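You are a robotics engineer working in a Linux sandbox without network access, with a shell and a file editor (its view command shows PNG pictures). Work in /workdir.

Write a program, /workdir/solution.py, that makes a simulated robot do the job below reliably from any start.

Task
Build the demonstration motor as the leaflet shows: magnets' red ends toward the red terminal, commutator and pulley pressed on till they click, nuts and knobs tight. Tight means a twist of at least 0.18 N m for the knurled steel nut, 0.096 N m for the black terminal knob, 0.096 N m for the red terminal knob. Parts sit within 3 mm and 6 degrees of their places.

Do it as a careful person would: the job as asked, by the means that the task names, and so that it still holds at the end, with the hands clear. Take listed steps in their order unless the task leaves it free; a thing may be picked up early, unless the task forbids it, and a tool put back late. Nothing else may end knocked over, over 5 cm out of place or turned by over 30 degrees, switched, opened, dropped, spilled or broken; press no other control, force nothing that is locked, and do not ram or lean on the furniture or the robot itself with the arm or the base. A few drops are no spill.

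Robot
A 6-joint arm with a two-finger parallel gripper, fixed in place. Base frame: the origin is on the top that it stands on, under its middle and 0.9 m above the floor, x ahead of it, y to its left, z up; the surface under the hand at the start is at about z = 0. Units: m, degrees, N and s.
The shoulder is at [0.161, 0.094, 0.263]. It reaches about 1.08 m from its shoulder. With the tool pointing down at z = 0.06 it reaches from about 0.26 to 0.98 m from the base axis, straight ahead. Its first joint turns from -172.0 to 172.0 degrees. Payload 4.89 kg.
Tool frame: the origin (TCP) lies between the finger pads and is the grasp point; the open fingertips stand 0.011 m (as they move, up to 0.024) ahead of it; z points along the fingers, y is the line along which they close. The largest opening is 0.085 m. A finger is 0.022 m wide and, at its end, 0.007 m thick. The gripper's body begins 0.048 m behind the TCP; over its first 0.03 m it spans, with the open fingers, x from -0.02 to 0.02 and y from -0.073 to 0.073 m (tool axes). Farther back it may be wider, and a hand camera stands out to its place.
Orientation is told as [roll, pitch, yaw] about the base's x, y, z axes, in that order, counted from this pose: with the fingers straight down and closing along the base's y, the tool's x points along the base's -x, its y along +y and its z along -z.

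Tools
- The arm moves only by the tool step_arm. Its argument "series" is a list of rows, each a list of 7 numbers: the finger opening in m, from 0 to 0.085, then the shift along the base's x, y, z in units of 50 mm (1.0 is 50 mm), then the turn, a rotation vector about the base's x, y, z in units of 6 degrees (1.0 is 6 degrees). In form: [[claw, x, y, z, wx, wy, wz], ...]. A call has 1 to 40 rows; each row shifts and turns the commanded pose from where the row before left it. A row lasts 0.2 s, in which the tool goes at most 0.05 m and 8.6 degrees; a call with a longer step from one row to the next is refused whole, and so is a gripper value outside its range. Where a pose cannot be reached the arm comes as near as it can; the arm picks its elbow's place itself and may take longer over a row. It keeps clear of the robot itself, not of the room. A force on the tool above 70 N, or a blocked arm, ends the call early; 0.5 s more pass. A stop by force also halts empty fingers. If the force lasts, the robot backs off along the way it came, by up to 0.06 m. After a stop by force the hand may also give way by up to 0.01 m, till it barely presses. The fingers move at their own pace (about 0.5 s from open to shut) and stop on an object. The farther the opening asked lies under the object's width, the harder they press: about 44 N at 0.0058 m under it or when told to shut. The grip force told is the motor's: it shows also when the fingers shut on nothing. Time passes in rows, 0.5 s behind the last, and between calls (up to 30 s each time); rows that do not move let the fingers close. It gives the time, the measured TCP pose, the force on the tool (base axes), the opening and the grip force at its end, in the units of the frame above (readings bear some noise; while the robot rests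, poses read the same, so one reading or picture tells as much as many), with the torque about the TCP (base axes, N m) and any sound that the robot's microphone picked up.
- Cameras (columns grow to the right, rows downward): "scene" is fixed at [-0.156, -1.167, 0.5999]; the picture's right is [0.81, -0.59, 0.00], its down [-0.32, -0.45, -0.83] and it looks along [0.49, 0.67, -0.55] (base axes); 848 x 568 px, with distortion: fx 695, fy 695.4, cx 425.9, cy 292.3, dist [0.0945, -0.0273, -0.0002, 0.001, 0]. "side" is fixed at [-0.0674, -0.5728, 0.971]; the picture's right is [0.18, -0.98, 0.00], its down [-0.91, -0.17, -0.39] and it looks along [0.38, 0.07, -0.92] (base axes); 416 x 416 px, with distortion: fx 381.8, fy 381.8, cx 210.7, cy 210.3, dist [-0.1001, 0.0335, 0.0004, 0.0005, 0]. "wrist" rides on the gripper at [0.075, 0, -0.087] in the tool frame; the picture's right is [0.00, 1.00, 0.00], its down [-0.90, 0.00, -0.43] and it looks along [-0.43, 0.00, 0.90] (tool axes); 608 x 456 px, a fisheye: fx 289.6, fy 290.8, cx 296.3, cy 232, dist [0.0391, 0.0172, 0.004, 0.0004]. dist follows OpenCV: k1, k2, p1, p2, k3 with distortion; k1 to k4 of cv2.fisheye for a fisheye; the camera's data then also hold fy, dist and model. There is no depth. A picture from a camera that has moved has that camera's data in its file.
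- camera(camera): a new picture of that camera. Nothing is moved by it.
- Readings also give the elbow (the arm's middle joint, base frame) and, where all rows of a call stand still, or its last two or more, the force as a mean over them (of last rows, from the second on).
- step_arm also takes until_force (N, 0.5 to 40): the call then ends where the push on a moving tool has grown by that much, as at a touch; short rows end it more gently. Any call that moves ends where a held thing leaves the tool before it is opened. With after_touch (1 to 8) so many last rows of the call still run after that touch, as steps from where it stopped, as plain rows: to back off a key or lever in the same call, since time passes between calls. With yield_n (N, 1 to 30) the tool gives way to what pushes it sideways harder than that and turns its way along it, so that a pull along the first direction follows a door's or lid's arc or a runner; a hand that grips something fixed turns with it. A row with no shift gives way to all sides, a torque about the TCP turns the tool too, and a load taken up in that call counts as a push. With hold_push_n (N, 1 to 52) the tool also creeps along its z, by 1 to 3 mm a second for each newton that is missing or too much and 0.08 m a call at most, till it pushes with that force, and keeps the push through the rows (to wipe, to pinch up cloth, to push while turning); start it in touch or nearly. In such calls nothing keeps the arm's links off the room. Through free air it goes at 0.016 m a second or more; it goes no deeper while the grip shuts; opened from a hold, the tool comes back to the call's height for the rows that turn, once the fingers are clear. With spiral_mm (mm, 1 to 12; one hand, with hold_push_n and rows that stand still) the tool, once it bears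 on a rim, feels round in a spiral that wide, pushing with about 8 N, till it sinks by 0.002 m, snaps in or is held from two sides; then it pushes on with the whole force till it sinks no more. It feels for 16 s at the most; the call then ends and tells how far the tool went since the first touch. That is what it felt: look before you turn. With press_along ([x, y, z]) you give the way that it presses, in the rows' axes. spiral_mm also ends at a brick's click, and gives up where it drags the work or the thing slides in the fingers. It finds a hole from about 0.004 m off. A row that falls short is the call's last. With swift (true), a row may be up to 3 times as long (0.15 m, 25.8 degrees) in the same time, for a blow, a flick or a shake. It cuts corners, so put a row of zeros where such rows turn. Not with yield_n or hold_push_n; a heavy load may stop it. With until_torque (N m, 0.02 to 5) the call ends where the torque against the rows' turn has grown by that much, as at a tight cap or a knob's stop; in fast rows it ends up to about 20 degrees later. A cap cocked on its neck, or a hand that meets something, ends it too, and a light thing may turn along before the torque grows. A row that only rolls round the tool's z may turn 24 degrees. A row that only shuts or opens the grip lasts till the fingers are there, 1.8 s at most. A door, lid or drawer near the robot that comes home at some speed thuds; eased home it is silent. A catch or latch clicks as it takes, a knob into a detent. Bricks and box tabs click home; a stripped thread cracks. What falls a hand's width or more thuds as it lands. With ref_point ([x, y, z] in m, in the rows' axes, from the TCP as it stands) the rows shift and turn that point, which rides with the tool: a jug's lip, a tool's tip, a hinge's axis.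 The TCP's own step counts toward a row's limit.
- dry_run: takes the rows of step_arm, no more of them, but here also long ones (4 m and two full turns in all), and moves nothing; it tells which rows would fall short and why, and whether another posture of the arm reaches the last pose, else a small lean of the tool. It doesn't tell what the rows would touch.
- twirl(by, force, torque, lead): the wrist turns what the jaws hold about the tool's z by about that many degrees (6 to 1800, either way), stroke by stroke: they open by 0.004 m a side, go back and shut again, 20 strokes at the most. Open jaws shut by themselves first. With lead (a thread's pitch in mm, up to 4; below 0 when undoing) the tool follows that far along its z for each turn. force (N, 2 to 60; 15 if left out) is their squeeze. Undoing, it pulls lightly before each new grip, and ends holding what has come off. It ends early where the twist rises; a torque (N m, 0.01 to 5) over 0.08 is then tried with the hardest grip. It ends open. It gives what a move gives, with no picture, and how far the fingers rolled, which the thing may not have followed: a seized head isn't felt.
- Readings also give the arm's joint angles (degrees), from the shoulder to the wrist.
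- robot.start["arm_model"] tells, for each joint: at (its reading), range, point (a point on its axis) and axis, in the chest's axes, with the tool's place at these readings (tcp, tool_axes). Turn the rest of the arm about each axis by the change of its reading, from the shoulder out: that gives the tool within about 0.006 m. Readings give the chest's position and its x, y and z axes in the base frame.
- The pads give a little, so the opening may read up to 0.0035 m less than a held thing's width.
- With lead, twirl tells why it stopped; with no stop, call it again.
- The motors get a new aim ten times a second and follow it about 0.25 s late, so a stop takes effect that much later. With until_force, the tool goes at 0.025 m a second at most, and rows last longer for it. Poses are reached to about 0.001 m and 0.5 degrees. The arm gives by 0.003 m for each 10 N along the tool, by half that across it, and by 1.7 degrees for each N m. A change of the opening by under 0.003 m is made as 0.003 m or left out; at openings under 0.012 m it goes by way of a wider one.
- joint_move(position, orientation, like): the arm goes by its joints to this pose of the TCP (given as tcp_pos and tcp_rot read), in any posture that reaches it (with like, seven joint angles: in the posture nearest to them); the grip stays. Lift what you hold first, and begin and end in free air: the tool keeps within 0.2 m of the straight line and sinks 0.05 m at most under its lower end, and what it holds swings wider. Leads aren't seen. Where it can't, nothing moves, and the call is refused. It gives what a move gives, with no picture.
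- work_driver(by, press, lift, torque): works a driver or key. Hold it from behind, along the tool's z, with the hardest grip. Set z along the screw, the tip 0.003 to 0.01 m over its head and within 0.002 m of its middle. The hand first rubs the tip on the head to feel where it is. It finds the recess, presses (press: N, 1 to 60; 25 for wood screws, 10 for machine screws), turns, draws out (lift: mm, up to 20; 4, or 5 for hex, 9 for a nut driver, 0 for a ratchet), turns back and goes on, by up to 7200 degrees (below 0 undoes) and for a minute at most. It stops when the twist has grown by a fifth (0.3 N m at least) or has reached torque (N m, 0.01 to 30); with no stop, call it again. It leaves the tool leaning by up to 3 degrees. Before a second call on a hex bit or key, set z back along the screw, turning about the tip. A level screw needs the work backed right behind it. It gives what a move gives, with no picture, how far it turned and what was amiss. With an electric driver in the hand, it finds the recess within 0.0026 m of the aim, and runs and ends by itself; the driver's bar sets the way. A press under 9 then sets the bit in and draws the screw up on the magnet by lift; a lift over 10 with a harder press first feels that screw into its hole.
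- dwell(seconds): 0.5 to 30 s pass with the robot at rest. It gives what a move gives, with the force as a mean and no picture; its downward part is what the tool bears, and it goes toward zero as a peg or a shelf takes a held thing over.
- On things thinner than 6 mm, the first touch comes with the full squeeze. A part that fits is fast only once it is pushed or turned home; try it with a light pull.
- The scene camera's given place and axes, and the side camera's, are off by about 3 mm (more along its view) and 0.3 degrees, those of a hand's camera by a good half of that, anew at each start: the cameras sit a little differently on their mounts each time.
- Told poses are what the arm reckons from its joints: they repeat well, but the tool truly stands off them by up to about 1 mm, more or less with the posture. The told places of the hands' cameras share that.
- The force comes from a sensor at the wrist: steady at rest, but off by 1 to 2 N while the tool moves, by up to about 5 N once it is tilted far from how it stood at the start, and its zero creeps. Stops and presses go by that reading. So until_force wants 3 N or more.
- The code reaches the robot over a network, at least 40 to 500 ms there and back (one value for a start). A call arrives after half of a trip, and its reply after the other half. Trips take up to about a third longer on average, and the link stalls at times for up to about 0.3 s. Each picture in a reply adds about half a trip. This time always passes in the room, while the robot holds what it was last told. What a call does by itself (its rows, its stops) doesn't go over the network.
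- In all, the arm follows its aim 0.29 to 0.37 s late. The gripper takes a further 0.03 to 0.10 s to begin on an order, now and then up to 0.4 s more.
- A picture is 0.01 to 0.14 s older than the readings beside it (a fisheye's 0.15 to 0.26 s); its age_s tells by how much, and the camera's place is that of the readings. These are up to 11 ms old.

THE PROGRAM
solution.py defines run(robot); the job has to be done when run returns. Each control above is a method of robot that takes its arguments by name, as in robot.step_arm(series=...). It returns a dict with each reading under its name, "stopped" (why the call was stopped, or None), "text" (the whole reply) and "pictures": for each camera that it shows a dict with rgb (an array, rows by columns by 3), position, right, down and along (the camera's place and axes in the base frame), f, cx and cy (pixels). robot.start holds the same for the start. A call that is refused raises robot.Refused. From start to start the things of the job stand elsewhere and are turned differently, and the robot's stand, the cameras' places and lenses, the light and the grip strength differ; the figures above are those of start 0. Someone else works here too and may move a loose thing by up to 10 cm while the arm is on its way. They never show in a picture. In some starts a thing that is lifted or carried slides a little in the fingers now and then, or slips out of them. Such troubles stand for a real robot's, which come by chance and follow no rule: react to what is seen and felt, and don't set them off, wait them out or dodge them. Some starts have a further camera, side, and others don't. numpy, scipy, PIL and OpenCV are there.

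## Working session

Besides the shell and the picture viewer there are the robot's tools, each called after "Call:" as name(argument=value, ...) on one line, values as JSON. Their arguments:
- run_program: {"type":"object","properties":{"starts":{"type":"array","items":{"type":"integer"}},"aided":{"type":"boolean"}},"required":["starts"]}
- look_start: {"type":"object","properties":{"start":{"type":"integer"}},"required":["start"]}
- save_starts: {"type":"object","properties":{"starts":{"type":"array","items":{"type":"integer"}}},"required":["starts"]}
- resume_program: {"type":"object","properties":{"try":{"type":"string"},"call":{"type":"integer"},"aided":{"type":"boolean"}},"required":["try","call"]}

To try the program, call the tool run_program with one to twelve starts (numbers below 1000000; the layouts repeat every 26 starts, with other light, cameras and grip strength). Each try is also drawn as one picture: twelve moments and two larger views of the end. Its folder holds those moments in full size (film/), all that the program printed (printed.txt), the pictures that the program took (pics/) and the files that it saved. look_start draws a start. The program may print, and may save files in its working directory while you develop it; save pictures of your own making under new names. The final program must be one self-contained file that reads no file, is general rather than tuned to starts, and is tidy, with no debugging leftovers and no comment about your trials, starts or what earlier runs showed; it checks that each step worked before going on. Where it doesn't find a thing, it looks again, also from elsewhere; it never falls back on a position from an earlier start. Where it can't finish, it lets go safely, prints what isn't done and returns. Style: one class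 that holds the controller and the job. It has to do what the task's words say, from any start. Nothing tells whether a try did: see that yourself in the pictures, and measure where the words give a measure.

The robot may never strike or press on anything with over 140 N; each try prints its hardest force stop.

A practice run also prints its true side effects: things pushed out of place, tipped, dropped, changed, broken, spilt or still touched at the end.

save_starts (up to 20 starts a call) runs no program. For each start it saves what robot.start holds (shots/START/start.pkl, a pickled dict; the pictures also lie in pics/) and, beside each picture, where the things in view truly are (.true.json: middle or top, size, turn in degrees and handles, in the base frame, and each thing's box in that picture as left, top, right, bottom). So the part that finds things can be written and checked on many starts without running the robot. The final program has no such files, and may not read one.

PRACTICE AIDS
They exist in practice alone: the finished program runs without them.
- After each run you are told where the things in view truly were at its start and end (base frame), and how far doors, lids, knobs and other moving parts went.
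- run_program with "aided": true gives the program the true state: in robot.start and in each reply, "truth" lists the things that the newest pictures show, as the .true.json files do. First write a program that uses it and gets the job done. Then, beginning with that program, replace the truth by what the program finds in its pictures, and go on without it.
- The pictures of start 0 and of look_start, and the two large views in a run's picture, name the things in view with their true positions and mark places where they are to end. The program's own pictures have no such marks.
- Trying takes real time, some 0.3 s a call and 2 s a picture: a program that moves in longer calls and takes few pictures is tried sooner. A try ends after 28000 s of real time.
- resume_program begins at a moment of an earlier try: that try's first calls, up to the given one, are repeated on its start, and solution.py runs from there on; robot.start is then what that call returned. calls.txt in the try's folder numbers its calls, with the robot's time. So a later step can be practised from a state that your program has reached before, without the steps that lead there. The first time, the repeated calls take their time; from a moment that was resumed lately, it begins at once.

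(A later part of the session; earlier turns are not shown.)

```bash
cd /workdir/dev; cat p5_job.py | tail -n +421
```

```text
        """A way to bring one of these parts to the clear bench, as nearly upright as may be, or None."""
        for most, part in product((16, 40), sorted(parts, key=lambda part: part.kind.tilt(part.pose))):
            plan = self.plan(part, self.resting_places(part), 70, 70, most)
            if plan:
                return plan
        return None

    # ------------------------------------------------------------ handling

    def pick(self, plan):
        part = plan.part
        self.travel(shifted(part.pose @ plan.grasp @ self.BACK_OFF, UP * 0.03), plan.width + plan.gap)
        self.lost += [thing.middle for thing in self.bench.review([self.look()])]
        if self.lost:
            raise Setback("something isn't where it was")
        tool = part.pose @ plan.grasp
        if self.feel(tool @ self.BACK_OFF, tool, force=6) and norm((self.tool - tool)[:3, 3]) > 2 * MM:
            self.abandon(part, tool, "the hand met something")
        self.set_fingers(0)
        if abs(self.reading["width"] - plan.width) > 2.5 * MM:
            self.set_fingers(plan.width + plan.gap)
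            self.abandon(part, tool, "the fingers didn't close on it as they should")
        self.bench.loose.remove(part)
        self.held, self.hold, self.width, self.clicked = part, plan.hold, plan.width, False
        resting = part.kind.tilt(part.pose) < 5 and np.array_equal(plan.hold, plan.grasp)
        if not resting:
            self.move(shifted(self.tool, UP * 0.012), pace=0.005)
        view = self.look()
        sighting = Sighting(part, view, self.bench.things(), held=True)
        if resting:
            part.pose = fit_edges([sighting], part.pose, (2, 2, 0, 0, 0, 0 if part.kind.round else 2), (5, 4, 3, 2, 1.5))
        else:
            part.pose = fit_edges([sighting], part.pose, (2, 1, 1, 2, 3, 2), (6, 4, 3, 2, 1.5), view.tool[:3, :3])
        self.hold, self.outline = inverse(part.pose) @ view.tool, Outline(sighting, part.pose)

    def abandon(self, part, tool, why):
        self.failed.append(tool)
        part.doubtful = True
        self.feel(self.tool @ self.BACK_OFF, force=15)
        raise Setback(f"taking the {part.kind.name}: {why}")

    def carrying(self, goal, lift):
        """The tool's pose that has the held part so far over a pose in the base's frame."""
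        return shifted(self.bench.base.pose @ goal, UP * lift) @ self.hold

    def lift_over(self, goal):
        return (self.held.middle - apply(self.bench.base.pose @ goal, self.held.shape.middle))[2]

    def take_aim(self, step, goal):
        """Looks at the base and the held part. Returns how far the fingers can open once it is in its place."""
        view = self.look()
        self.free_force = self.force
        self.follow(view)
        if not self.locate_base([view]) and not self.find_moved_base([view]):
            raise Setback("the base isn't where it was")
        nearly = shifted(self.bench.base.pose @ goal, UP * 2.5 * MM)
        costs, gaps = self.rate(self.held, [nearly], self.hold[None], np.array([self.width]), self.DROP_GAPS, 70)
        if np.isinf(costs[0, 0]):
            raise Setback(f"as the {step.kind.name} is held, the hand has no room at its place")
        return gaps[0, 0]

    def find_moved_base(self, views):
        found = self.bench.find_base(views, self.bench.base.pose)
        if found:
            self.bench.move_base(found.pose)
        return bool(found)

    def insert(self, step, goal):
        """Takes the held part to its place. Returns how far the fingers can open there."""
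        entry = turned(goal, step.pose[:3, 1] * step.swing, step.pose[:3, 3])
        hover = step.rim + self.HOVER * (2 if step.on_shaft else 1)
        self.travel(self.carrying(entry, hover), land=False)
        if self.lift_over(entry) > hover + 0.015:
            self.take_aim(step, goal)
            self.move(self.carrying(entry, self.lift_over(entry)))
        for _ in range(4):
            self.feel(self.carrying(entry, hover), force=8)
            gap = self.take_aim(step, goal)
            if self.thread(step, goal) if step.on_shaft else self.approach(step, entry):
                if self.lower(step, entry):
                    if step.swing:
                        self.stand_up(goal)
                    return gap
            self.say(f"the {step.name} didn't go in")
            self.move(shifted(self.tool, UP * (hover - self.lift_over(entry))), pace=0.01)
        raise Setback(f"the {step.name} won't go in as it is held")

    def approach(self, step, goal):
        self.move(self.carrying(goal, step.rim + 6 * MM), pace=0.01)
        return True

    def thread(self, step, goal):
        """Slips the held part over the shaft's top, wherever that leans, and brings the shaft upright with it."""
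        views = []
        for side in (1, -1):
            self.move(shifted(self.carrying(goal, step.rim + 2 * self.HOVER), side * 0.04 * unit(self.tool[:3, 1] * [1, 1, 0])))
            views.append(self.look())
        self.follow(views[-1])
        self.locate_base(views)
        aside = (self.locate_rotor(views) - self.bench.base.pose[:3, 3]) * [1, 1, 0]
        self.move(shifted(self.carrying(goal, step.rim + 0.01), aside), shifted(self.carrying(goal, step.rim + 0.005), aside), pace=0.01)
        self.feel(shifted(self.carrying(goal, step.rim - 6 * MM), aside), force=4)
        if self.lift_over(goal) > step.rim - 3 * MM:
            if not any(part.kind is BRIDGE for part in self.bench.built):
                return False
            self.spiral()
        else:
            self.move(self.carrying(goal, self.lift_over(goal)), pace=0.003)
        return True

    def lower(self, step, goal):
        """Lets the held part down till it bears, feeling for the way in where it is caught. Returns whether it is in."""
        for spirals_left in (2, 1, 0):
            self.feel(shifted(self.tool, -UP * (self.lift_over(goal) + 8 * MM)))
            self.follow(self.look())
            if self.lift_over(goal) < step.slack + 2 * MM * step.pressed:
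                return True
            if step.kind.angle_between(self.held.pose, self.bench.base.pose @ goal) > 8:
                break
            if spirals_left:
                self.spiral()
        return False

    def spiral(self):
        self.send(self.still(3), hold_push_n=10, spiral_mm=4, press_along=[0, 0, -1])
        self.ease_off()

    def stand_up(self, goal):
        """Rights a part that went in tipped."""
        self.ease_off()
        self.move(self.carrying(goal, 1.5 * MM), pace=0.002)
        self.feel(self.carrying(goal, -5 * MM))

    def press_on(self, step):
        """Pushes a part down the shaft till it clicks, with a fingertip on each side of the shaft."""
        self.set_fingers(0.012)
        tips = apply(self.tool, UP * tip_reach(0.012))
        top = apply(step.part.pose, UP * step.kind.shape.high[2])
        self.free_force = self.force
        self.feel(shifted(self.tool, top + UP * 6 * MM - tips), shifted(self.tool, top - UP * 4 * MM - tips))
        for push in (28, 36, 44):
            if not self.clicked:
                self.send(self.still(8), hold_push_n=push, press_along=[0, 0, -1])
        self.ease_off()
        self.move(shifted(self.tool, UP * 0.03))
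        if not self.clicked:
            self.take_back(step)
            raise Setback(f"the {step.name} didn't click")
        self.stands(step.part)

    def ease_off(self):
        push = (self.force - self.free_force)[2]
        if push > 2:
            self.move(shifted(self.tool, UP * self.GIVE * (push - 1)))

    def release(self, gap):
        self.ease_off()
        self.held = None
        self.set_fingers(self.width + gap)
        self.move(self.tool @ self.BACK_OFF)

    def set_down(self):
        """Puts the held part, if any, on the clear bench, as nearly upright as the hold allows."""
        part = self.held
        if not part:
            return
        spins = np.array([flat(yaw=spin) for spin in range(0, 360, 10 if part.kind.round else 360)])
        for goals in self.resting_places(part):
            costs, gaps = self.rate(part, goals, spins @ self.hold, np.full(len(spins), self.width), self.PICK_GAPS, 70)
            which, spin = np.unravel_index(costs.argmin(), costs.shape)
            if costs[which, spin] < 14:
                goal, gap = goals[which] @ spins[spin], gaps[which, spin]
                self.travel(shifted(goal, UP * self.CLEARANCE) @ self.hold)
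                break
        else:
            goal, gap = part.kind.grounded(part.pose), self.PICK_GAPS[0]
        self.free_force = self.force
        self.follow(self.look())
        self.feel(shifted(goal, UP * 0.01) @ self.hold, shifted(goal, -UP * 8 * MM) @ self.hold, force=4)
        part.doubtful = True
        self.bench.loose.append(part)
        self.release(gap)

    def free_stroke(self, step):
        """Where the hand can grip a part on its thread, and how far it can turn from there without meeting anything."""
        width, point, _ = step.kind.pinches[0]
        place = self.bench.base.pose @ step.pose
        tools = np.array([place @ flat(0, 0, point[2] - 4 * MM + tip_reach(width), -yaw) @ HAND_DOWN for yaw in range(0, 360, 5)])
        tools = tools[np.argsort(Posture(tools).roll)]
        terrain = Terrain(self.bench.things(but=step.part), place[:3, 3])
        room = terrain.room(shifted(tools, -UP * step.thread), (width, width + 0.011)) * (Posture(tools).leeway > 0.002)
        for needed, least in ((3, 90), (2, 45), (1, 20)):
            runs = np.split(np.arange(len(tools)), np.flatnonzero(room < needed))
            run = max(runs, key=len)[1:]
            if 5 * (len(run) - 1) >= least:
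                return tools[run[0]], 5 * (len(run) - 1)
        raise Setback(f"the hand has no room to turn the {step.name}")

    def screw_down(self, step):
        """Runs a nut or knob down with quick strokes, then lets the wrist feel its way to the twist that is wanted."""
        width, pitch = step.kind.pinches[0][0], step.thread / self.TURNS
        top, stroke = self.free_stroke(step)

        def start():
            return shifted(top, -UP * pitch * min(step.spun / 360, self.TURNS))

        self.travel(start() @ self.BACK_OFF, width + 0.01)
        self.feel(start(), force=6)
        self.move(start())
        while (free := min(stroke, 360 * (self.TURNS - 0.6) - step.spun)) > 20:
            self.opening = width - 3 * MM
            stiff = self.send(self.still(1) + self.roll_rows(-free, pitch), until_torque=0.8 * step.twist)
            step.spun = 360 * (self.TURNS - 0.6) if stiff else step.spun + free
            self.roll_back(top, width)
        for _ in range(1 + 720 // min(stroke, 160)):
            self.move(start())
            self.reading = self.robot.twirl(by=min(stroke, 160), force=15, torque=self.FIRMLY * step.twist, lead=pitch / MM)
            step.spun, why = step.spun + min(stroke, 160), self.reading["stopped"] or ""
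            if "torque asked for" in why or "nothing" in why:
                break
            self.roll_back(top, width)
        self.opening = width + 0.01
        self.move(self.tool @ self.BACK_OFF)
        self.check_seat(step)
        if "torque asked for" not in why:
            raise Setback(f"the {step.name} isn't tight yet")

    def roll_back(self, start, width):
        self.opening = width + 0.01
        self.send(self.still(1) + self.roll_rows(Posture(self.tool).roll - Posture(start).roll))

    def roll_rows(self, angle, pitch=0):
        """Rows that roll the tool about its own axis, against the clock as seen from behind it, along a thread."""
        count, back = int(abs(angle) / 23.5) + 1, -self.tool[:3, 2]
        return [[self.opening, *(back * pitch * angle / 360 / count / 0.05).tolist(), *(back * angle / count / 6).tolist()]] * count

    def check_seat(self, step):
        view = self.look()
        self.locate_base([view])
        seat = shifted(self.bench.base.pose @ step.pose, -UP * step.thread)
        sightings = [Sighting(step.part, view, self.bench.things(but=step.part))]
        fits = [fit_edges(sightings, shifted(seat, UP * lift), (0.3, 0.3, 1, 0, 0, 0), (3, 2, 1.5)) for lift in (0, 3 * MM, 6 * MM)]
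        step.part.pose = max(fits, key=lambda pose: support(sightings, pose))
        if not self.stands(step.part):
            self.take_back(step)
            raise Setback(f"the {step.name} isn't on its thread")
        if (step.part.pose - seat)[2, 3] > 2.5 * MM:
            raise Setback(f"the {step.name} isn't down on its seat")

    # ------------------------------------------------------------ moving

    @property
    def tool(self):
        pose = frame(self.reading["tcp_pos"] + self.bias)
        pose[:3, :3] = Rotation.from_euler("xyz", self.reading["tcp_rot"], degrees=True).as_matrix()
        return pose @ HAND_DOWN

    @property
    def force(self):
        return np.array(self.reading.get("mean force", self.reading["force"]))

    def rows(self, poses, pace, start=None):
        """Rows that lead the tool through these poses; a pose given twice makes it pause."""
        rows, last = [], self.tool if start is None else start
        for pose in poses:
            shift, turn = (pose - last)[:3, 3], turn_between(last, pose)
            count = int(max(norm(shift) / pace, norm(turn) / 8.5)) + 1
            rows += [[self.opening, *(shift / count / 0.05).tolist(), *(turn / count / 6).tolist()]] * count
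            last = pose
        return rows

    def still(self, count):
        return [[self.opening, 0, 0, 0, 0, 0, 0]] * count

    def send(self, rows, **options):
        """Runs rows and returns whether something stopped them."""
        for first in range(0, len(rows), 40):
            self.reading = self.robot.step_arm(series=rows[first:first + 40], **options)
            self.clicked |= any(sound in str(self.reading.get("heard")) for sound in ("snap", "click"))
            if self.held:
                self.held.pose = self.tool @ inverse(self.hold)
                if "left the tool" in (self.reading["stopped"] or "") or self.reading["width"] < 2.5 * MM:
                    part, self.held = self.held, None
                    self.lost.append(part.middle)
                    raise Setback(f"the {part.kind.name} slipped out of the fingers")
            if self.reading["stopped"]:
                return True
        return False

    def move(self, *poses, pace=0.02):
        if self.send(self.rows(poses, pace) + self.still(1)):
            raise Setback("the hand was stopped on its way")

    def feel(self, *poses, force=5):
        """Moves gently till something is touched, and returns whether it was."""
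        return self.send(self.rows(poses, 0.005), until_force=force)

    def set_fingers(self, opening):
        self.opening = float(np.clip(opening, 0, FULLY_OPEN))
        self.send(self.still(2))

    def overview(self, but=None, unseen=True):
        """The whole bench as a coarse terrain; with unseen, nowhere lower than a part that hasn't been found."""
        terrain = Terrain(self.bench.things(but), Posture.SHOULDER, 1.2, 4 * MM)
        missing = [kind for kind in PARTS if self.bench.missing(kind) > bool(self.held and self.held.kind is kind)]
        if unseen and but is None:
            terrain.heights = terrain.heights.clip(max((kind.shape.high[2] + 0.01 for kind in missing), default=0))
        return terrain

    def probes(self, opening):
        """Points on the hand and on what it holds, in the tool frame."""
        if self.held:
            return np.vstack([*hand_probes(round(self.width / MM)), apply(inverse(self.hold), self.held.shape.probes)])
        return np.vstack([*hand_probes(round(self.reading["width"] / MM)), *hand_probes(round(opening / MM))])

    def route(self, goal, opening):
        """Poses that lead to a place over the goal, above everything on the bench and within the arm's reach."""
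        start, terrain, probes = self.tool, self.overview(), self.probes(opening)
        spared = min(0, Posture(start).leeway - 0.004)
        for (pace, margin), detour in product(((0.04, 0.02), (0.015, 0.005)), detours(start, goal, 150)):
            poses = arc(start, goal, detour, pace)
            lack = (self.CLEARANCE - terrain.headroom(poses, probes, margin)).clip(0)
            along = np.r_[0, np.cumsum(norm(np.diff(poses[:, :3, 3], axis=0)))]
            poses[:, 2, 3] += (lack - np.abs(along[:, None] - along)).max(1)
            posture = Posture(poses)
            if posture.leeway.min() < spared or np.abs(np.diff(posture.roll)).max() > 90 or not terrain.clears(posture).all():
                continue
            if posture.leeway.min() > 0.015 or self.reaches([*poses[::1 + len(poses) // 36], poses[-1], goal]):
                return poses
        self.failed.append(goal)
        raise Setback("the arm has no way there")

    def reaches(self, poses):
        rows = [[self.opening, *((b - a)[:3, 3] / 0.05).tolist(), *(turn_between(a, b) / 6).tolist()]
                for a, b in zip([self.tool, *poses], poses)]
        return not self.robot.dry_run(series=rows).get("would fall short")

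    def travel(self, goal, opening=0, land=True):
        """Rises, swings over the bench and comes down on the goal. An empty hand takes the opening on its way."""
        poses = self.route(goal, opening)
        goal = goal if land else poses[-1]
        rows = self.rows([poses[0], poses[0]], 0.02)
        self.opening = 0.0 if self.held else float(opening)
        rows += self.rows([*poses[1:], poses[-1]], 0.049, poses[0]) + self.rows([goal, goal], 0.02, poses[-1])
        if self.send(rows):
            self.failed.append(goal)
            self.lost.append(self.tool[:3, 3])
            raise Setback("the hand was stopped on its way")
        if norm((self.tool - goal)[:3, 3]) > 5 * MM:
            self.failed.append(goal)
            raise Setback("the arm fell short")


def run(robot):
    MotorBuilder(robot).build()
```

```bash
cd /workdir/dev; cat p4_arm.py p4b_find.py
```

```text
# ---------------------------------------------------------------- the arm

def thinned(points, cell):
    return points[np.unique(np.floor(points / cell).astype(int), axis=0, return_index=True)[1]]


@lru_cache(maxsize=None)
def hand_probes(opening_mm):
    """Points on the fingers and, fewer, on the rest of the hand."""
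    shape = hand_shape(opening_mm)
    points = np.vstack([shape.edges["point"], shape.faces["point"]])
    fingers = points[:, 2] > -0.04
    return thinned(points[fingers], 4 * MM), thinned(points[~fingers], 11 * MM)


class Posture:
    """The arm with its elbow up, for one tool pose or many. Its leeway, roughly in m, is negative past a limit."""

    SHOULDER = np.array([0.06, 0.0, 0.263])
    UPPER, FORE, SIDE, LINK, TOOL = 0.425, 0.392, 0.134, 0.1, 0.242
    MAST = np.array([-0.1, -0.18])
    MAST_GAPS = np.array([0.117, 0.1, 0.086, 0.088, 0.104, 0.09, 0.15])

    def __init__(self, tool):
        x, z = tool[..., :3, 0], tool[..., :3, 2]
        wrist = tool[..., :3, 3] - self.TOOL * z - self.SHOULDER
        radius = np.maximum(norm(wrist[..., :2]), self.SIDE)
        swing = np.arctan2(wrist[..., 1], wrist[..., 0]) - np.arcsin(self.SIDE / radius)
        ahead = np.stack([np.cos(swing), np.sin(swing), 0 * swing], -1)
        left = np.cross(UP, ahead)
        link = unit(np.cross(z, left))
        end = wrist - self.LINK * link - self.SIDE * left
        span = norm(end)
        cosine = (span ** 2 + self.UPPER ** 2 - self.FORE ** 2) / (2 * span * self.UPPER)
        lift = np.arctan2(dot(end, ahead), end[..., 2]) - np.arccos(np.clip(cosine, -1, 1))
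        elbow = self.UPPER * (np.sin(lift)[..., None] * ahead + np.cos(lift)[..., None] * UP)
        self.swing = np.degrees(swing)
        self.roll = np.degrees(np.arctan2(dot(np.cross(x, link), z), -dot(x, link)))
        forearm = [end + k * (elbow - end) for k in np.linspace(0, 1, 6)]
        gaps = norm((np.stack(forearm + [elbow + self.SIDE * left], -2) + self.SHOULDER)[..., :2] - self.MAST)
        self.leeway = np.min([self.UPPER + self.FORE - 0.003 - span, span - 0.17, radius - 0.23, (gaps - self.MAST_GAPS).min(-1),
                              0.002 * (170 - np.abs(self.roll)), 0.2 * (0.9 - np.abs(dot(z, left)))], 0)
        self.links = np.stack(forearm[:3] + [end + k * left for k in (0.07, self.SIDE)]
                              + [wrist - self.LINK * link / 2], -2) + self.SHOULDER


def lean_of(tools):
    return np.degrees(np.arccos(np.clip(-tools[..., 2, 2], -1, 1)))


def polar(tool):
    """A tool pose as bearing, radius and height about the arm's column, and as heading and lean against that bearing."""
    offset = tool[:3, 3] - Posture.SHOULDER * [1, 1, 0]
    bearing = np.degrees(np.arctan2(offset[1], offset[0]))
    local = flat(yaw=-bearing) @ tool
    return np.r_[bearing, norm(offset[:2]), offset[2], yaw_of(inverse(tipped(-local[:3, 2])) @ local @ HAND_DOWN), -local[:2, 2]]


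def from_polar(bearing, radius, height, heading, *lean):
    tip = tipped(np.r_[lean, np.sqrt(1 - dot(lean, lean))])
    return flat(*Posture.SHOULDER[:2], height, bearing) @ flat(radius) @ tip @ flat(yaw=heading) @ HAND_DOWN


def arc(start, goal, detour, pace):
    """Tool poses, a row apart, that swing from start to goal. A detour lists stations on the way, each as its
    share of the way, its bearing against the direct way, its radius and its height."""
    first, last = polar(start), polar(goal)
    unwound = first[3] - np.diff(Posture(np.array([start, goal])).roll)[0]
    last[3] = unwound + wrapped(last[3] - unwound)
    stations = [first] + [first + share * (last - first) for share, *_ in detour] + [last]
    for station, (_, aside, radius, height) in zip(stations[1:], detour):
        station[:3] = station[0] + aside, radius, height
    poses = [start]
    for a, b in zip(stations, stations[1:]):
        way = b - a
        length = norm(np.r_[np.radians(way[0]) * max(a[1], b[1]), way[1:3]])
        count = int(max(length, np.hypot(way[0] + way[3], 75 * norm(way[4:])) / 200) / pace) + 1
        poses += [from_polar(*(a + way * (k + 1) / count)) for k in range(count)]
    return np.array(poses)


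def detours(start, goal, count):
    """No detour, then some at random, the shorter ones first."""
    dice = np.random.default_rng(0)
    ends = polar(start)[1:3], polar(goal)[1:3]
    ways = [[(share, dice.uniform(-15, 15), dice.uniform(0.4, 0.95), dice.uniform(0.08, 0.3)) for share in shares]
            for shares in ((0.5,), (0,), (1,), (0, 0.5), (0.5, 1), (0, 1)) for _ in range(count // 6)]

    def length(way):
        stations = [(0, *ends[0]), *((aside / 80, radius, height) for _, aside, radius, height in way), (0, *ends[1])]
        return norm(np.diff(stations, axis=0)).sum()

    return [[]] + sorted(ways, key=length)


# ---------------------------------------------------------------- free space

class Terrain:
    """The height of the things on the bench over a square round a point."""

    MARGINS = (1.5 * MM, 4 * MM, 8 * MM, 14 * MM)

    def __init__(self, things, centre, half=0.3, cell=MM):
        self.cell, self.corner, self.size = cell, np.asarray(centre[:2]) - half, int(2 * half / cell)
        self.heights = np.zeros((self.size, self.size), np.float32)
        self.grown = {}
        for thing in things:
            for corners, hull in zip(thing.shape.corners, thing.shape.hulls):
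                self.add(apply(thing.pose, corners), hull @ inverse(thing.pose))

    def add(self, corners, hull):
        cells = (corners[:, :2] - self.corner) / self.cell
        low, high = (np.clip(bound, 0, self.size).astype(int) for bound in (cells.min(0), cells.max(0) + 2))
        if (high <= low).any():
            return
        x, y = (self.corner[k] + self.cell * np.arange(low[k], high[k]) for k in (0, 1))
        top, bottom = np.full((len(x), len(y)), 1.0), np.full((len(x), len(y)), -1.0)
        for a, b, c, d in hull:
            level = -(a * x[:, None] + b * y + d - 0.4 * self.cell * np.hypot(a, b)) / (c if abs(c) > 1e-6 else 1e-6)
            top, bottom = (np.minimum(top, level), bottom) if c > -1e-6 else (top, np.maximum(bottom, level))
        patch = self.heights[low[0]:high[0], low[1]:high[1]]
        np.maximum(patch, np.where(top >= bottom, top, 0), out=patch, casting="unsafe")

    def under(self, points, margin=0.0):
        """The greatest height within margin of each point; for a negative margin, the least."""
        reach = int(round(margin / self.cell))
        if reach not in self.grown:
            disc = cv2.getStructuringElement(cv2.MORPH_ELLIPSE, (2 * abs(reach) + 1,) * 2)
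            self.grown[reach] = (cv2.dilate if reach > 0 else cv2.erode)(self.heights, disc)
        cells = np.clip((points[..., :2] - self.corner) / self.cell + 0.5, 0, self.size - 1).astype(int)
        return self.grown[reach][cells[..., 0], cells[..., 1]]

    def headroom(self, poses, points, margin):
        """For each pose, how far the lowest of the points that ride on it stays above the terrain."""
        placed = points @ poses[:, :3, :3].transpose(0, 2, 1) + poses[:, None, :3, 3]
        return (placed[..., 2] - self.under(placed, margin)).min(1)

    def clears(self, posture):
        """Whether the arm's wrist and forearm stay off the terrain."""
        return (posture.links[..., 2] - self.under(posture.links, 0.06)).min(-1) > 0.06

    def room(self, tools, openings, best=3):
        """For each tool pose: 0 where the hand would touch something, up to best where it has ample room."""
        grade = np.zeros(len(tools), int)
        alive = np.arange(len(tools))
        for level in range(best):
            for which, above in enumerate((1.5 * MM, 3 * MM)):
                for opening in openings:
                    probes = hand_probes(round(opening / MM))[which]
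                    alive = alive[self.headroom(tools[alive], probes, self.MARGINS[level + which]) > above]
            grade[alive] += 1
        return grade


Grasps = namedtuple("Grasps", "tool width family cost skew")
PAD_SPOTS = [(11, 0), (7, 0), (5, 0), (3, 0), (2, 5), (2, -5), (3, 9), (3, -9), (0, 0), (-1, 2), (-1, -2)]


def contact_patch(shape, width, point, line):
    """The points between two pads that close along a line where they would touch the shape."""
    across = np.eye(3)[np.abs(line) < 0.5]
    points = point + np.mgrid[-20:21, -20:21].reshape(2, -1).T @ across * MM
    gaps = np.maximum(*(shape.distance(points + side * line * (width / 2 + MM)) for side in (1, -1)))
    return points[np.abs(gaps - gaps[len(gaps) // 2]) < (0.3 if line[2] else 0.05) * MM]


@lru_cache(maxsize=None)
def grasps_of(kind):
    """Ways to take a part, as tool poses in its own frame. All of one family come to the same hold: they differ by
    the part's roundness, or by a skew of the pads against flat faces, which the part follows as the fingers shut.
    PAD_SPOTS tells where on the pads the pinch lies: so many mm behind their tips and beside their middle."""
    rows = []
    spins = [flat(yaw=yaw) for yaw in (range(0, 360, 10) if kind.round else [0])]
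    for number, (width, point, line) in enumerate(kind.pinches):
        hand, lines = hand_shape(round(width / MM) + 4), [ALONG_Y] if line is None else [line, -line]
        patch = contact_patch(kind.shape, width, point, lines[0])
        for y, pitch, (bite, aside) in product(lines, [0] if kind.round and line is not None else np.arange(0, 360, 7.5), PAD_SPOTS):
            z = frame(turn=y * pitch)[:3, :3] @ (ALONG_X if abs(y[2]) > 0.5 else -UP)
            tool = np.eye(4)
            tool[:3] = np.c_[np.cross(y, z), y, z, point + z * (bite * MM - tip_reach(width)) + np.cross(y, z) * aside * MM]
            touched = apply(inverse(tool), patch)
            touched = touched[(np.abs(touched[:, 0]) < 9.5 * MM) & (touched[:, 2] < tip_reach(width) - 1.5 * MM)]
            if len(touched) >= 3 and hand.distance(apply(inverse(tool), kind.shape.probes)).min() > MM:
                family, cost = len(rows), 0.7 * number + (8 / bite if bite > 2 else 5 - bite / 2) + max(36 / len(touched) - 4, 0)
                rows += [(spin @ tool, width, family, cost, 0) for spin in spins]
                rows += [(turned(tool, tool[:3, 0] * skew, point), width, family, cost + 3 + 0.3 * abs(skew), skew)
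                         for skew in ((-12, -6, 6, 12) if kind is BRIDGE and bite >= 3 else ())]
    return Grasps(*map(np.array, zip(*rows)))


# ---------------------------------------------------------------- finding things

class Sweep:
    """The shades that some pictures show at the points of a box over the bench."""

    def __init__(self, views, pose, low, high, cell, heights):
        self.cell, self.yaw = cell, yaw_of(pose)
        grid = np.meshgrid(*(np.arange(a, b, cell) for a, b in zip(low, high)), heights, indexing="ij")
        self.points = apply(pose, np.stack(grid, -1))
        self.shades = []
        for view in views:
            pixels = view.pixel(view.project(self.points))
            weight = view.clear[pixels] * np.clip(0.25 / norm(self.points - view.eye), 0.5, 1) ** 2
            self.shades.append((np.flatnonzero(weight), weight[weight > 0], view.shade[pixels][weight > 0]))

    def evidence(self, paints):
        """For each point, how well the pictures agree that it has one of these paints (-1 to 1)."""
        table = paint_table()[paints].max(0)
        total, weights = np.zeros((2, self.points.size // 3), np.float32)
        for seen, weight, shade in self.shades:
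            total[seen] += weight * table[shade]
            weights[seen] += weight
        return (total / (weights + 0.3)).reshape(self.points.shape[:3])

    def inside(self, thing, margin):
        near = norm(self.points - thing.middle) < thing.shape.radius + margin
        near[near] = thing.depth_of(self.points[near]) > -margin
        return near

    def blobs(self, kind, free):
        """For each point, how likely the heart of a thing of this kind lies there (0 to 2)."""
        evidence = self.evidence(kind.paints) + 1
        centre, round_it = (cv2.GaussianBlur(layer, (0, 0), k * kind.girth / self.cell).reshape(evidence.shape)
                            for k, layer in ((0.8, evidence * free), (3, evidence)))
        return centre - 0.8 * round_it

    def footprints(self, kind, free, count):
        """The poses at which a large thing's outline fits best round a patch of its paint."""
        evidence = np.where(free, self.evidence(kind.paints), 0)[..., 0].clip(0, 1).astype(np.float32)
        half = (kind.shape.high - kind.shape.low)[:2] / 2
        reach = int((norm(half) + 0.02) / self.cell)
        offsets = np.moveaxis(np.mgrid[-reach:reach + 1, -reach:reach + 1], 0, -1) * self.cell
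        fits = []
        for yaw in range(0, 180, 2):
            outside = (np.abs(offsets @ flat(yaw=yaw)[:2, :2]) - half).max(-1)
            stencil = np.clip(-outside / self.cell, -0.5, 0.5) * (outside < 0.02)
            fits.append(cv2.filter2D(evidence, -1, stencil / stencil[stencil > 0].sum(), borderType=cv2.BORDER_CONSTANT))
        fit, yaws, points = np.max(fits, 0), 2 * np.argmax(fits, 0), self.points[:, :, 0]
        poses = []
        while len(poses) < count and fit.max() > 0.12:
            best = np.unravel_index(fit.argmax(), fit.shape)
            poses.append(flat(*points[best][:2], 0, yaws[best] + self.yaw))
            fit[norm(points - points[best]) < half.min()] = 0
        return poses


def rough_scores(shape, poses, views):
    """A quick measure, for many poses at once, of how much of the pictures a shape accounts for."""
    turns, places = poses[:, :3, :3].transpose(0, 2, 1), poses[:, None, :3, 3]
    faces, edges = shape.few_faces, shape.few_edges
    scores = np.zeros(len(poses))
    for view in views:
        eye = (view.eye - places) @ poses[:, :3, :3]
        area = np.maximum(dot(unit(eye - faces["point"]), faces["area"]), 0)
        pixels = view.pixel(view.project(faces["point"] @ turns + places))
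        paint = paint_table()[faces["paint"], view.shade[pixels]] * view.clear[pixels]
        scores += 4 * (area * paint).sum(1) / norm(faces["area"]).sum()
        left, right = (eye[:, 0] @ edges[side].T > dot(edges["point"], edges[side]) for side in ("left", "right"))
        which, edge = np.nonzero(left != right)
        spots, ends = (view.project((points[edge, None] @ turns[which] + places[which])[:, 0])
                       for points in (edges["point"], edges["point"] + edges["run"]))
        plain = view.edges_at(spots, unit(ends - spots)[:, ::-1] * [1, -1])
        scores += np.bincount(which, plain, len(poses)) / (np.bincount(which, minlength=len(poses)) + 1)
    return scores / len(views)


@lru_cache(maxsize=None)
def attitudes(kind):
    """Orientations of every sort, each with the kind's heart at the origin."""
    spins = [flat(yaw=yaw) for yaw in ([0] if kind.round else range(0, 360, 24))]
    return np.array([tipped(axis) @ spin for axis in sphere(100) for spin in spins]) @ frame(-kind.heart)


def resting(kind, rests, place, floor):
    """Poses of a part in these rests on the floor, turned every way, with its heart over a place."""
    levels = {floor.under(place, margin).round(3) for margin in (-0.012, 0, kind.shape.radius / 2)}
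    poses = [flat(*place[:2], level, yaw) @ shifted(rest, -apply(rest, kind.heart) * [1, 1, 0])
             for rest in rests for level in levels if level < place[2] + 0.02
             for yaw in range(0, 360, 360 if kind.round and abs(rest[2, 2]) > 0.99 else 10)]
    return np.reshape(poses, (-1, 4, 4))


def rough_poses(kind, poses, views, spread, count):
    """From the best of these poses, a few that account better for the pictures, found by ever smaller random steps."""
    dice = np.random.default_rng(0)
    order, chosen = np.argsort(-rough_scores(kind.shape, poses, views)), []
    for pose in poses[order[:200]]:
        if len(chosen) < count and all(kind.angle_between(pose, other) > 30 or abs((pose - other)[2] @ [*kind.heart, 1]) > 4 * MM for other in chosen):
            chosen.append(pose)
    best, tries = np.array(chosen), 40
    spread = np.r_[np.multiply(spread[:3], max(MM, kind.shape.radius / 20)), np.radians(spread[3:])]
    for size in (1, 1, 0.7, 0.5, 0.35, 0.25, 0.15):
        steps = dice.normal(size=(len(best), tries, 6)) * size * spread
        steps[:, 0] = 0
        poses = np.repeat(best @ frame(kind.heart), tries, 0)
        poses[:, :3, :3] = Rotation.from_rotvec(steps[..., 3:].reshape(-1, 3)).as_matrix() @ poses[:, :3, :3]
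        poses[:, :3, 3] += steps[..., :3].reshape(-1, 3)
        poses = poses @ frame(-kind.heart)
        winners = rough_scores(kind.shape, poses, views).reshape(-1, tries).argmax(1)
        best = poses[np.arange(len(best)) * tries + winners]
    return list(best)


def table_colour(views, centre, radius):
    """The commonest colour that these pictures of one camera show on the bench round a point."""
    points = np.mgrid[-radius:radius:60j, -radius:radius:60j, 0:1].reshape(3, -1).T + centre * [1, 1, 0]
    colours = np.vstack([view.smooth[view.pixel(view.project(points))][view.sees(points)] for view in views])
    offness = tones(colours) - tones(TABLE_COLOUR)
    likely = (norm(offness[:, 1:]) < 0.25) & (np.abs(offness[:, 0]) < 0.7)
    if likely.sum() < 50:
        return TABLE_COLOUR
    colours, offness = colours[likely], offness[likely]
    some = offness[::1 + len(offness) // 400, 1:]
    alike = norm(some[:, None] - offness[:, 1:]) < 0.025
    bare = alike[(alike.sum(1) * np.exp(-(norm(some) / 0.2) ** 2)).argmax()]
    return np.median(colours[bare & (offness[:, 0] >= np.median(offness[bare, 0]))], 0)


def clearest(views, thing, others, count, least=0.0):
    """Sightings of a thing in the pictures that show most of it."""
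    points = apply(thing.pose, thing.shape.few_faces["point"][:60])
    near = sorted(views, key=lambda view: -(view.sees(points) / norm(points - view.eye)).sum())[:count + 3]
    sightings = [Sighting(thing, view, others) for view in near]
    sightings = [sighting for sighting in sightings if sighting.share(thing.pose) > least]
    return sorted(sightings, key=lambda s: -s.share(thing.pose) / norm(s.view.eye - thing.middle))[:count]


def merit(sightings, pose):
    """From about 0.2 for a chance likeness to 1 for a thing that the pictures show just so."""
    edges, paint = likeness(sightings, pose)
    return 0.65 * edges + 0.35 * paint


def support(sightings, pose):
    """How much of the pictures a pose explains, to choose between poses that look nearly the same."""
    length, borne_out, _, painted = sum((s.match(pose) for s in sightings), np.zeros(4))
    return borne_out - 0.35 * length + 0.2 * painted


Guess = namedtuple("Guess", "score thing")


class Bench:
    """What is known to be where."""

    LOW, HIGH = np.array([-0.42, -0.38]), np.array([0.5, 0.42])
    GONE, DOUBTFUL, SURE = 0.33, 0.45, 0.68

    def __init__(self):
        self.base = None
        self.fixtures = [Thing(PEDESTAL, np.eye(4))]
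        self.loose, self.built = [], []

    def things(self, but=None):
        return [thing for thing in [self.base, *self.fixtures, *self.built, *self.loose] if thing not in (None, but)]

    def missing(self, kind):
        return kind.count - sum(thing.kind is kind for thing in self.things())

    def move_base(self, pose):
        for thing in self.built:
            thing.pose = pose @ inverse(self.base.pose) @ thing.pose
        self.base.pose = pose

    @staticmethod
    def find_large(kinds, views, sweep, free, tries, others):
        """The large thing of one of these kinds whose outline the pictures bear out best, or None."""
        best = 0, None
        for footprint in sweep.footprints(kinds[0], free, tries):
            for kind, yaw in product(kinds, (0, 180)):
                thing = Thing(kind, footprint @ flat(yaw=yaw) @ frame(-kind.shape.middle * [1, 1, 0]))
                sightings = clearest(views, thing, others, 4)
                for slide in {LEAFLET: (0, -0.02, 0.02), RACK: (0, -0.008, 0.008)}.get(kind, (0,)):
                    pose = fit_edges(sightings, thing.pose @ flat(slide), (6, 6, 0, 0, 0, 2), (6, 4, 3, 2))
                    length, borne_out, _, _ = sum((s.match(pose) for s in sightings), np.zeros(4))
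                    if borne_out - 0.2 * length > best[0]:
                        best = borne_out - 0.2 * length, Thing(kind, pose)
        return best[1]

    def find_base(self, views, guess):
        """The base, if the pictures show it near a pose."""
        sweep = Sweep(views, guess, (-0.3, -0.25), (0.3, 0.25), 4 * MM, [PLATE * MM])
        base = self.find_large([BASE], views, sweep, True, 1, [])
        return base if base and merit(clearest(views, base, [], 3), base.pose) > self.GONE else None

    def find_fixtures(self, views):
        for kinds, height, tries in (((PLAIN_TRAY, FITTED_TRAY), 9 * MM, 1), ((RACK,), 18 * MM, 1), ((LEAFLET,), 0, 3)):
            sweep = Sweep(views, self.base.pose, (-0.9, -0.35), (0.55, 0.5), 5 * MM, [height])
            for _ in range(sum(self.missing(kind) for kind in kinds)):
                free = Terrain(self.things(), self.base.middle, 1.0, 4 * MM).under(sweep.points, 0.01) == 0
                found = self.find_large([kind for kind in kinds if self.missing(kind)], views, sweep, free, tries, self.things())
                self.fixtures += [found] if found else []

    def follow_trays(self, views):
        """Finds anew the trays that these pictures show, in case they have been moved."""
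        for tray in [thing for thing in self.fixtures if thing.kind in (PLAIN_TRAY, FITTED_TRAY)]:
            others = self.things(but=tray)
            sightings = clearest([view for view in views if norm(view.eye - tray.middle) < 0.35], tray, others, 4, least=0.4)
            if len(sightings) > 1 and likeness(sightings, tray.pose)[0] < 0.4:
                sweep = Sweep(views, tray.pose, (-0.22, -0.3), (0.22, 0.3), 5 * MM, [9 * MM])
                free = Terrain(others, tray.middle, 0.5, 4 * MM).under(sweep.points, 0.01) == 0
                found = self.find_large([tray.kind], views, sweep, free, 1, others) or tray
                tray.pose = max(tray.pose, found.pose, key=lambda pose: likeness(sightings, pose)[0])

    def identify(self, kind, place, views, floor):
        """The best guess for a part of this kind near a place: upright, else in another rest, else any way round."""
        sightings = clearest(views, Thing(kind, frame(place - kind.heart)), self.things(), 4)
        best = Guess(0, None)
        for rests, count, favour in ((kind.rests[:1], 3, 0.05), (kind.rests[1:], 5, 0.02), (None, 5 if kind.round else 10, 0)):
            spread, centre = (3, 3, 0.2, 0, 0, 8) if rests else (3, 3, 3, 12, 12, 12), place
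            for _ in range(2):
                if len(sightings) < 2 or best.score > self.SURE and kind.tilt(best.thing.pose) < 5:
                    break
                poses = resting(kind, rests, centre, floor) if rests else frame(centre) @ attitudes(kind)
                if not len(poses):
                    break
                poses = rough_poses(kind, poses, [s.view for s in sightings[:3]], spread, count)
                poses = [fit_edges(sightings, pose, spread, (4, 3, 2)) for pose in poses]
                rating = lambda pose: merit(sightings, pose) - self.unrest(kind, pose, floor) + favour
                pose = max(poses, key=rating)
                if rating(pose) < max(0.3, best.score - 0.15):
                    break
                pose = self.polish(kind, pose, sightings, spread)
                best = max(best, Guess(rating(pose), Thing(kind, pose)), key=lambda guess: guess.score)
                centre, before = apply(pose, kind.heart), centre
                if norm((centre - before)[:2]) < 5 * MM:
                    break
        return best

    @staticmethod
    def polish(kind, pose, sightings, spread):
        """Tries the poses that are easily taken for this one: turned over, or slid along the part's own axes."""
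        slides = np.vstack([np.eye(3), -np.eye(3)]) * max(4 * MM, kind.shape.radius / 8)
        for changes in (kind.lookalikes, [np.eye(4), *map(frame, slides)]):
            poses = [pose @ change for change in changes if spread[2] > 1 or abs((pose @ change - pose)[2, 3]) < MM
                     or change[:3, :3].trace() < 0]
            pose = max((fit_edges(sightings, pose, spread, (3, 2, 1.5)) for pose in poses), key=lambda p: support(sightings, p))
        return pose

    @staticmethod
    def unrest(kind, pose, floor):
        """A fine for a pose at which a part would float over the things under it, or sink into them."""
        floating, sunk = (floor.headroom(pose[None], kind.shape.probes, margin)[0] for margin in (0.006, -0.012))
        return 25 * max(floating - 2 * MM, -sunk - 2 * MM, 0)

    def find_parts(self, views, low, high, heights):
        """Looks for the missing parts in a box that is given in the base's frame."""
        sweep = Sweep(views, self.base.pose, np.maximum(low, self.LOW), np.minimum(high, self.HIGH), 4 * MM, heights)
        decor = [thing for thing in self.fixtures if thing.kind in (RACK, LEAFLET, PEDESTAL)]
        free = Terrain(decor, self.base.middle, 0.7, 4 * MM).under(sweep.points, 4 * MM) == 0
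        for thing in self.things():
            free &= ~sweep.inside(thing, -3 * MM if thing.kind not in PARTS else 4 * MM)
        for kind in filter(self.missing, PARTS):
            rivals = [other for other in PARTS if other.paints == kind.paints and self.missing(other)]
            floor = Terrain(self.things(), self.base.middle, 0.7, 2 * MM)
            alike = [thing for thing in self.loose if set(thing.kind.paints) & set(kind.paints)]
            explained = Terrain(alike, self.base.middle, 0.7, 4 * MM).under(sweep.points, 4 * MM) > 0
            blobs, guesses = sweep.blobs(kind, free & ~explained), []
            for _ in range(self.missing(kind) + 4):
                if blobs.max() < 0.15 or sum(guess.score > self.SURE for guess in guesses) >= self.missing(kind):
                    break
                place = sweep.points[np.unravel_index(blobs.argmax(), blobs.shape)]
                blobs[norm(sweep.points - place) < 3 * kind.girth] = 0
                guess = max((self.identify(rival, place, views, floor) for rival in rivals), key=lambda g: g.score)
                if guess.score > self.DOUBTFUL:
                    blobs[sweep.inside(guess.thing, 8 * MM)] = 0
                    guesses += [guess] * (guess.thing.kind is kind)
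            for score, thing in sorted(guesses, key=lambda g: -g.score):
                if self.missing(kind) and not self.overlaps(thing):
                    thing.doubtful = score < self.SURE or kind.tilt(thing.pose) > 5
                    self.loose.append(thing)
                    free &= ~sweep.inside(thing, 4 * MM)

    def overlaps(self, thing):
        points = apply(thing.pose, thing.shape.few_faces["point"])
        return any((other.depth_of(points) > -MM).mean() > 0.25 for other in self.loose + self.built)

    def review(self, views):
        """Follows the loose parts that these pictures show well. Forgets, and returns, those that are gone."""
        gone = []
        for thing in self.loose:
            near = [view for view in views if norm(view.eye - thing.middle) < 0.33]
            sightings = clearest(near, thing, self.things(but=thing), 3, least=0.6)
            turn = 0 if thing.kind.round and tilt_of(thing.pose) < 5 else 2
            pose = fit_edges(sightings, thing.pose, (2, 2, 0, 0, 0, turn), (4, 3, 2, 1.5))
            if sightings and merit(sightings, pose) < self.GONE:
                gone.append(thing)
            elif any(norm((sighting.view.eye - thing.middle)[:2]) < 0.12 for sighting in sightings):
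                thing.pose = pose
        self.loose = [thing for thing in self.loose if thing not in gone]
        return gone

    def confirms(self, part, views):
        """Whether nothing in the pictures speaks against a part being where it is taken to be."""
        sightings = clearest(views, part, self.things(but=part), 3, least=0.25)
        pose = fit_edges(sightings, part.pose, (1, 1, 1, 1, 1, 1), (3, 2, 1.5))
        return not sightings or merit(sightings, pose) > self.GONE and norm(apply(pose, part.shape.middle) - part.middle) < 3 * MM
```

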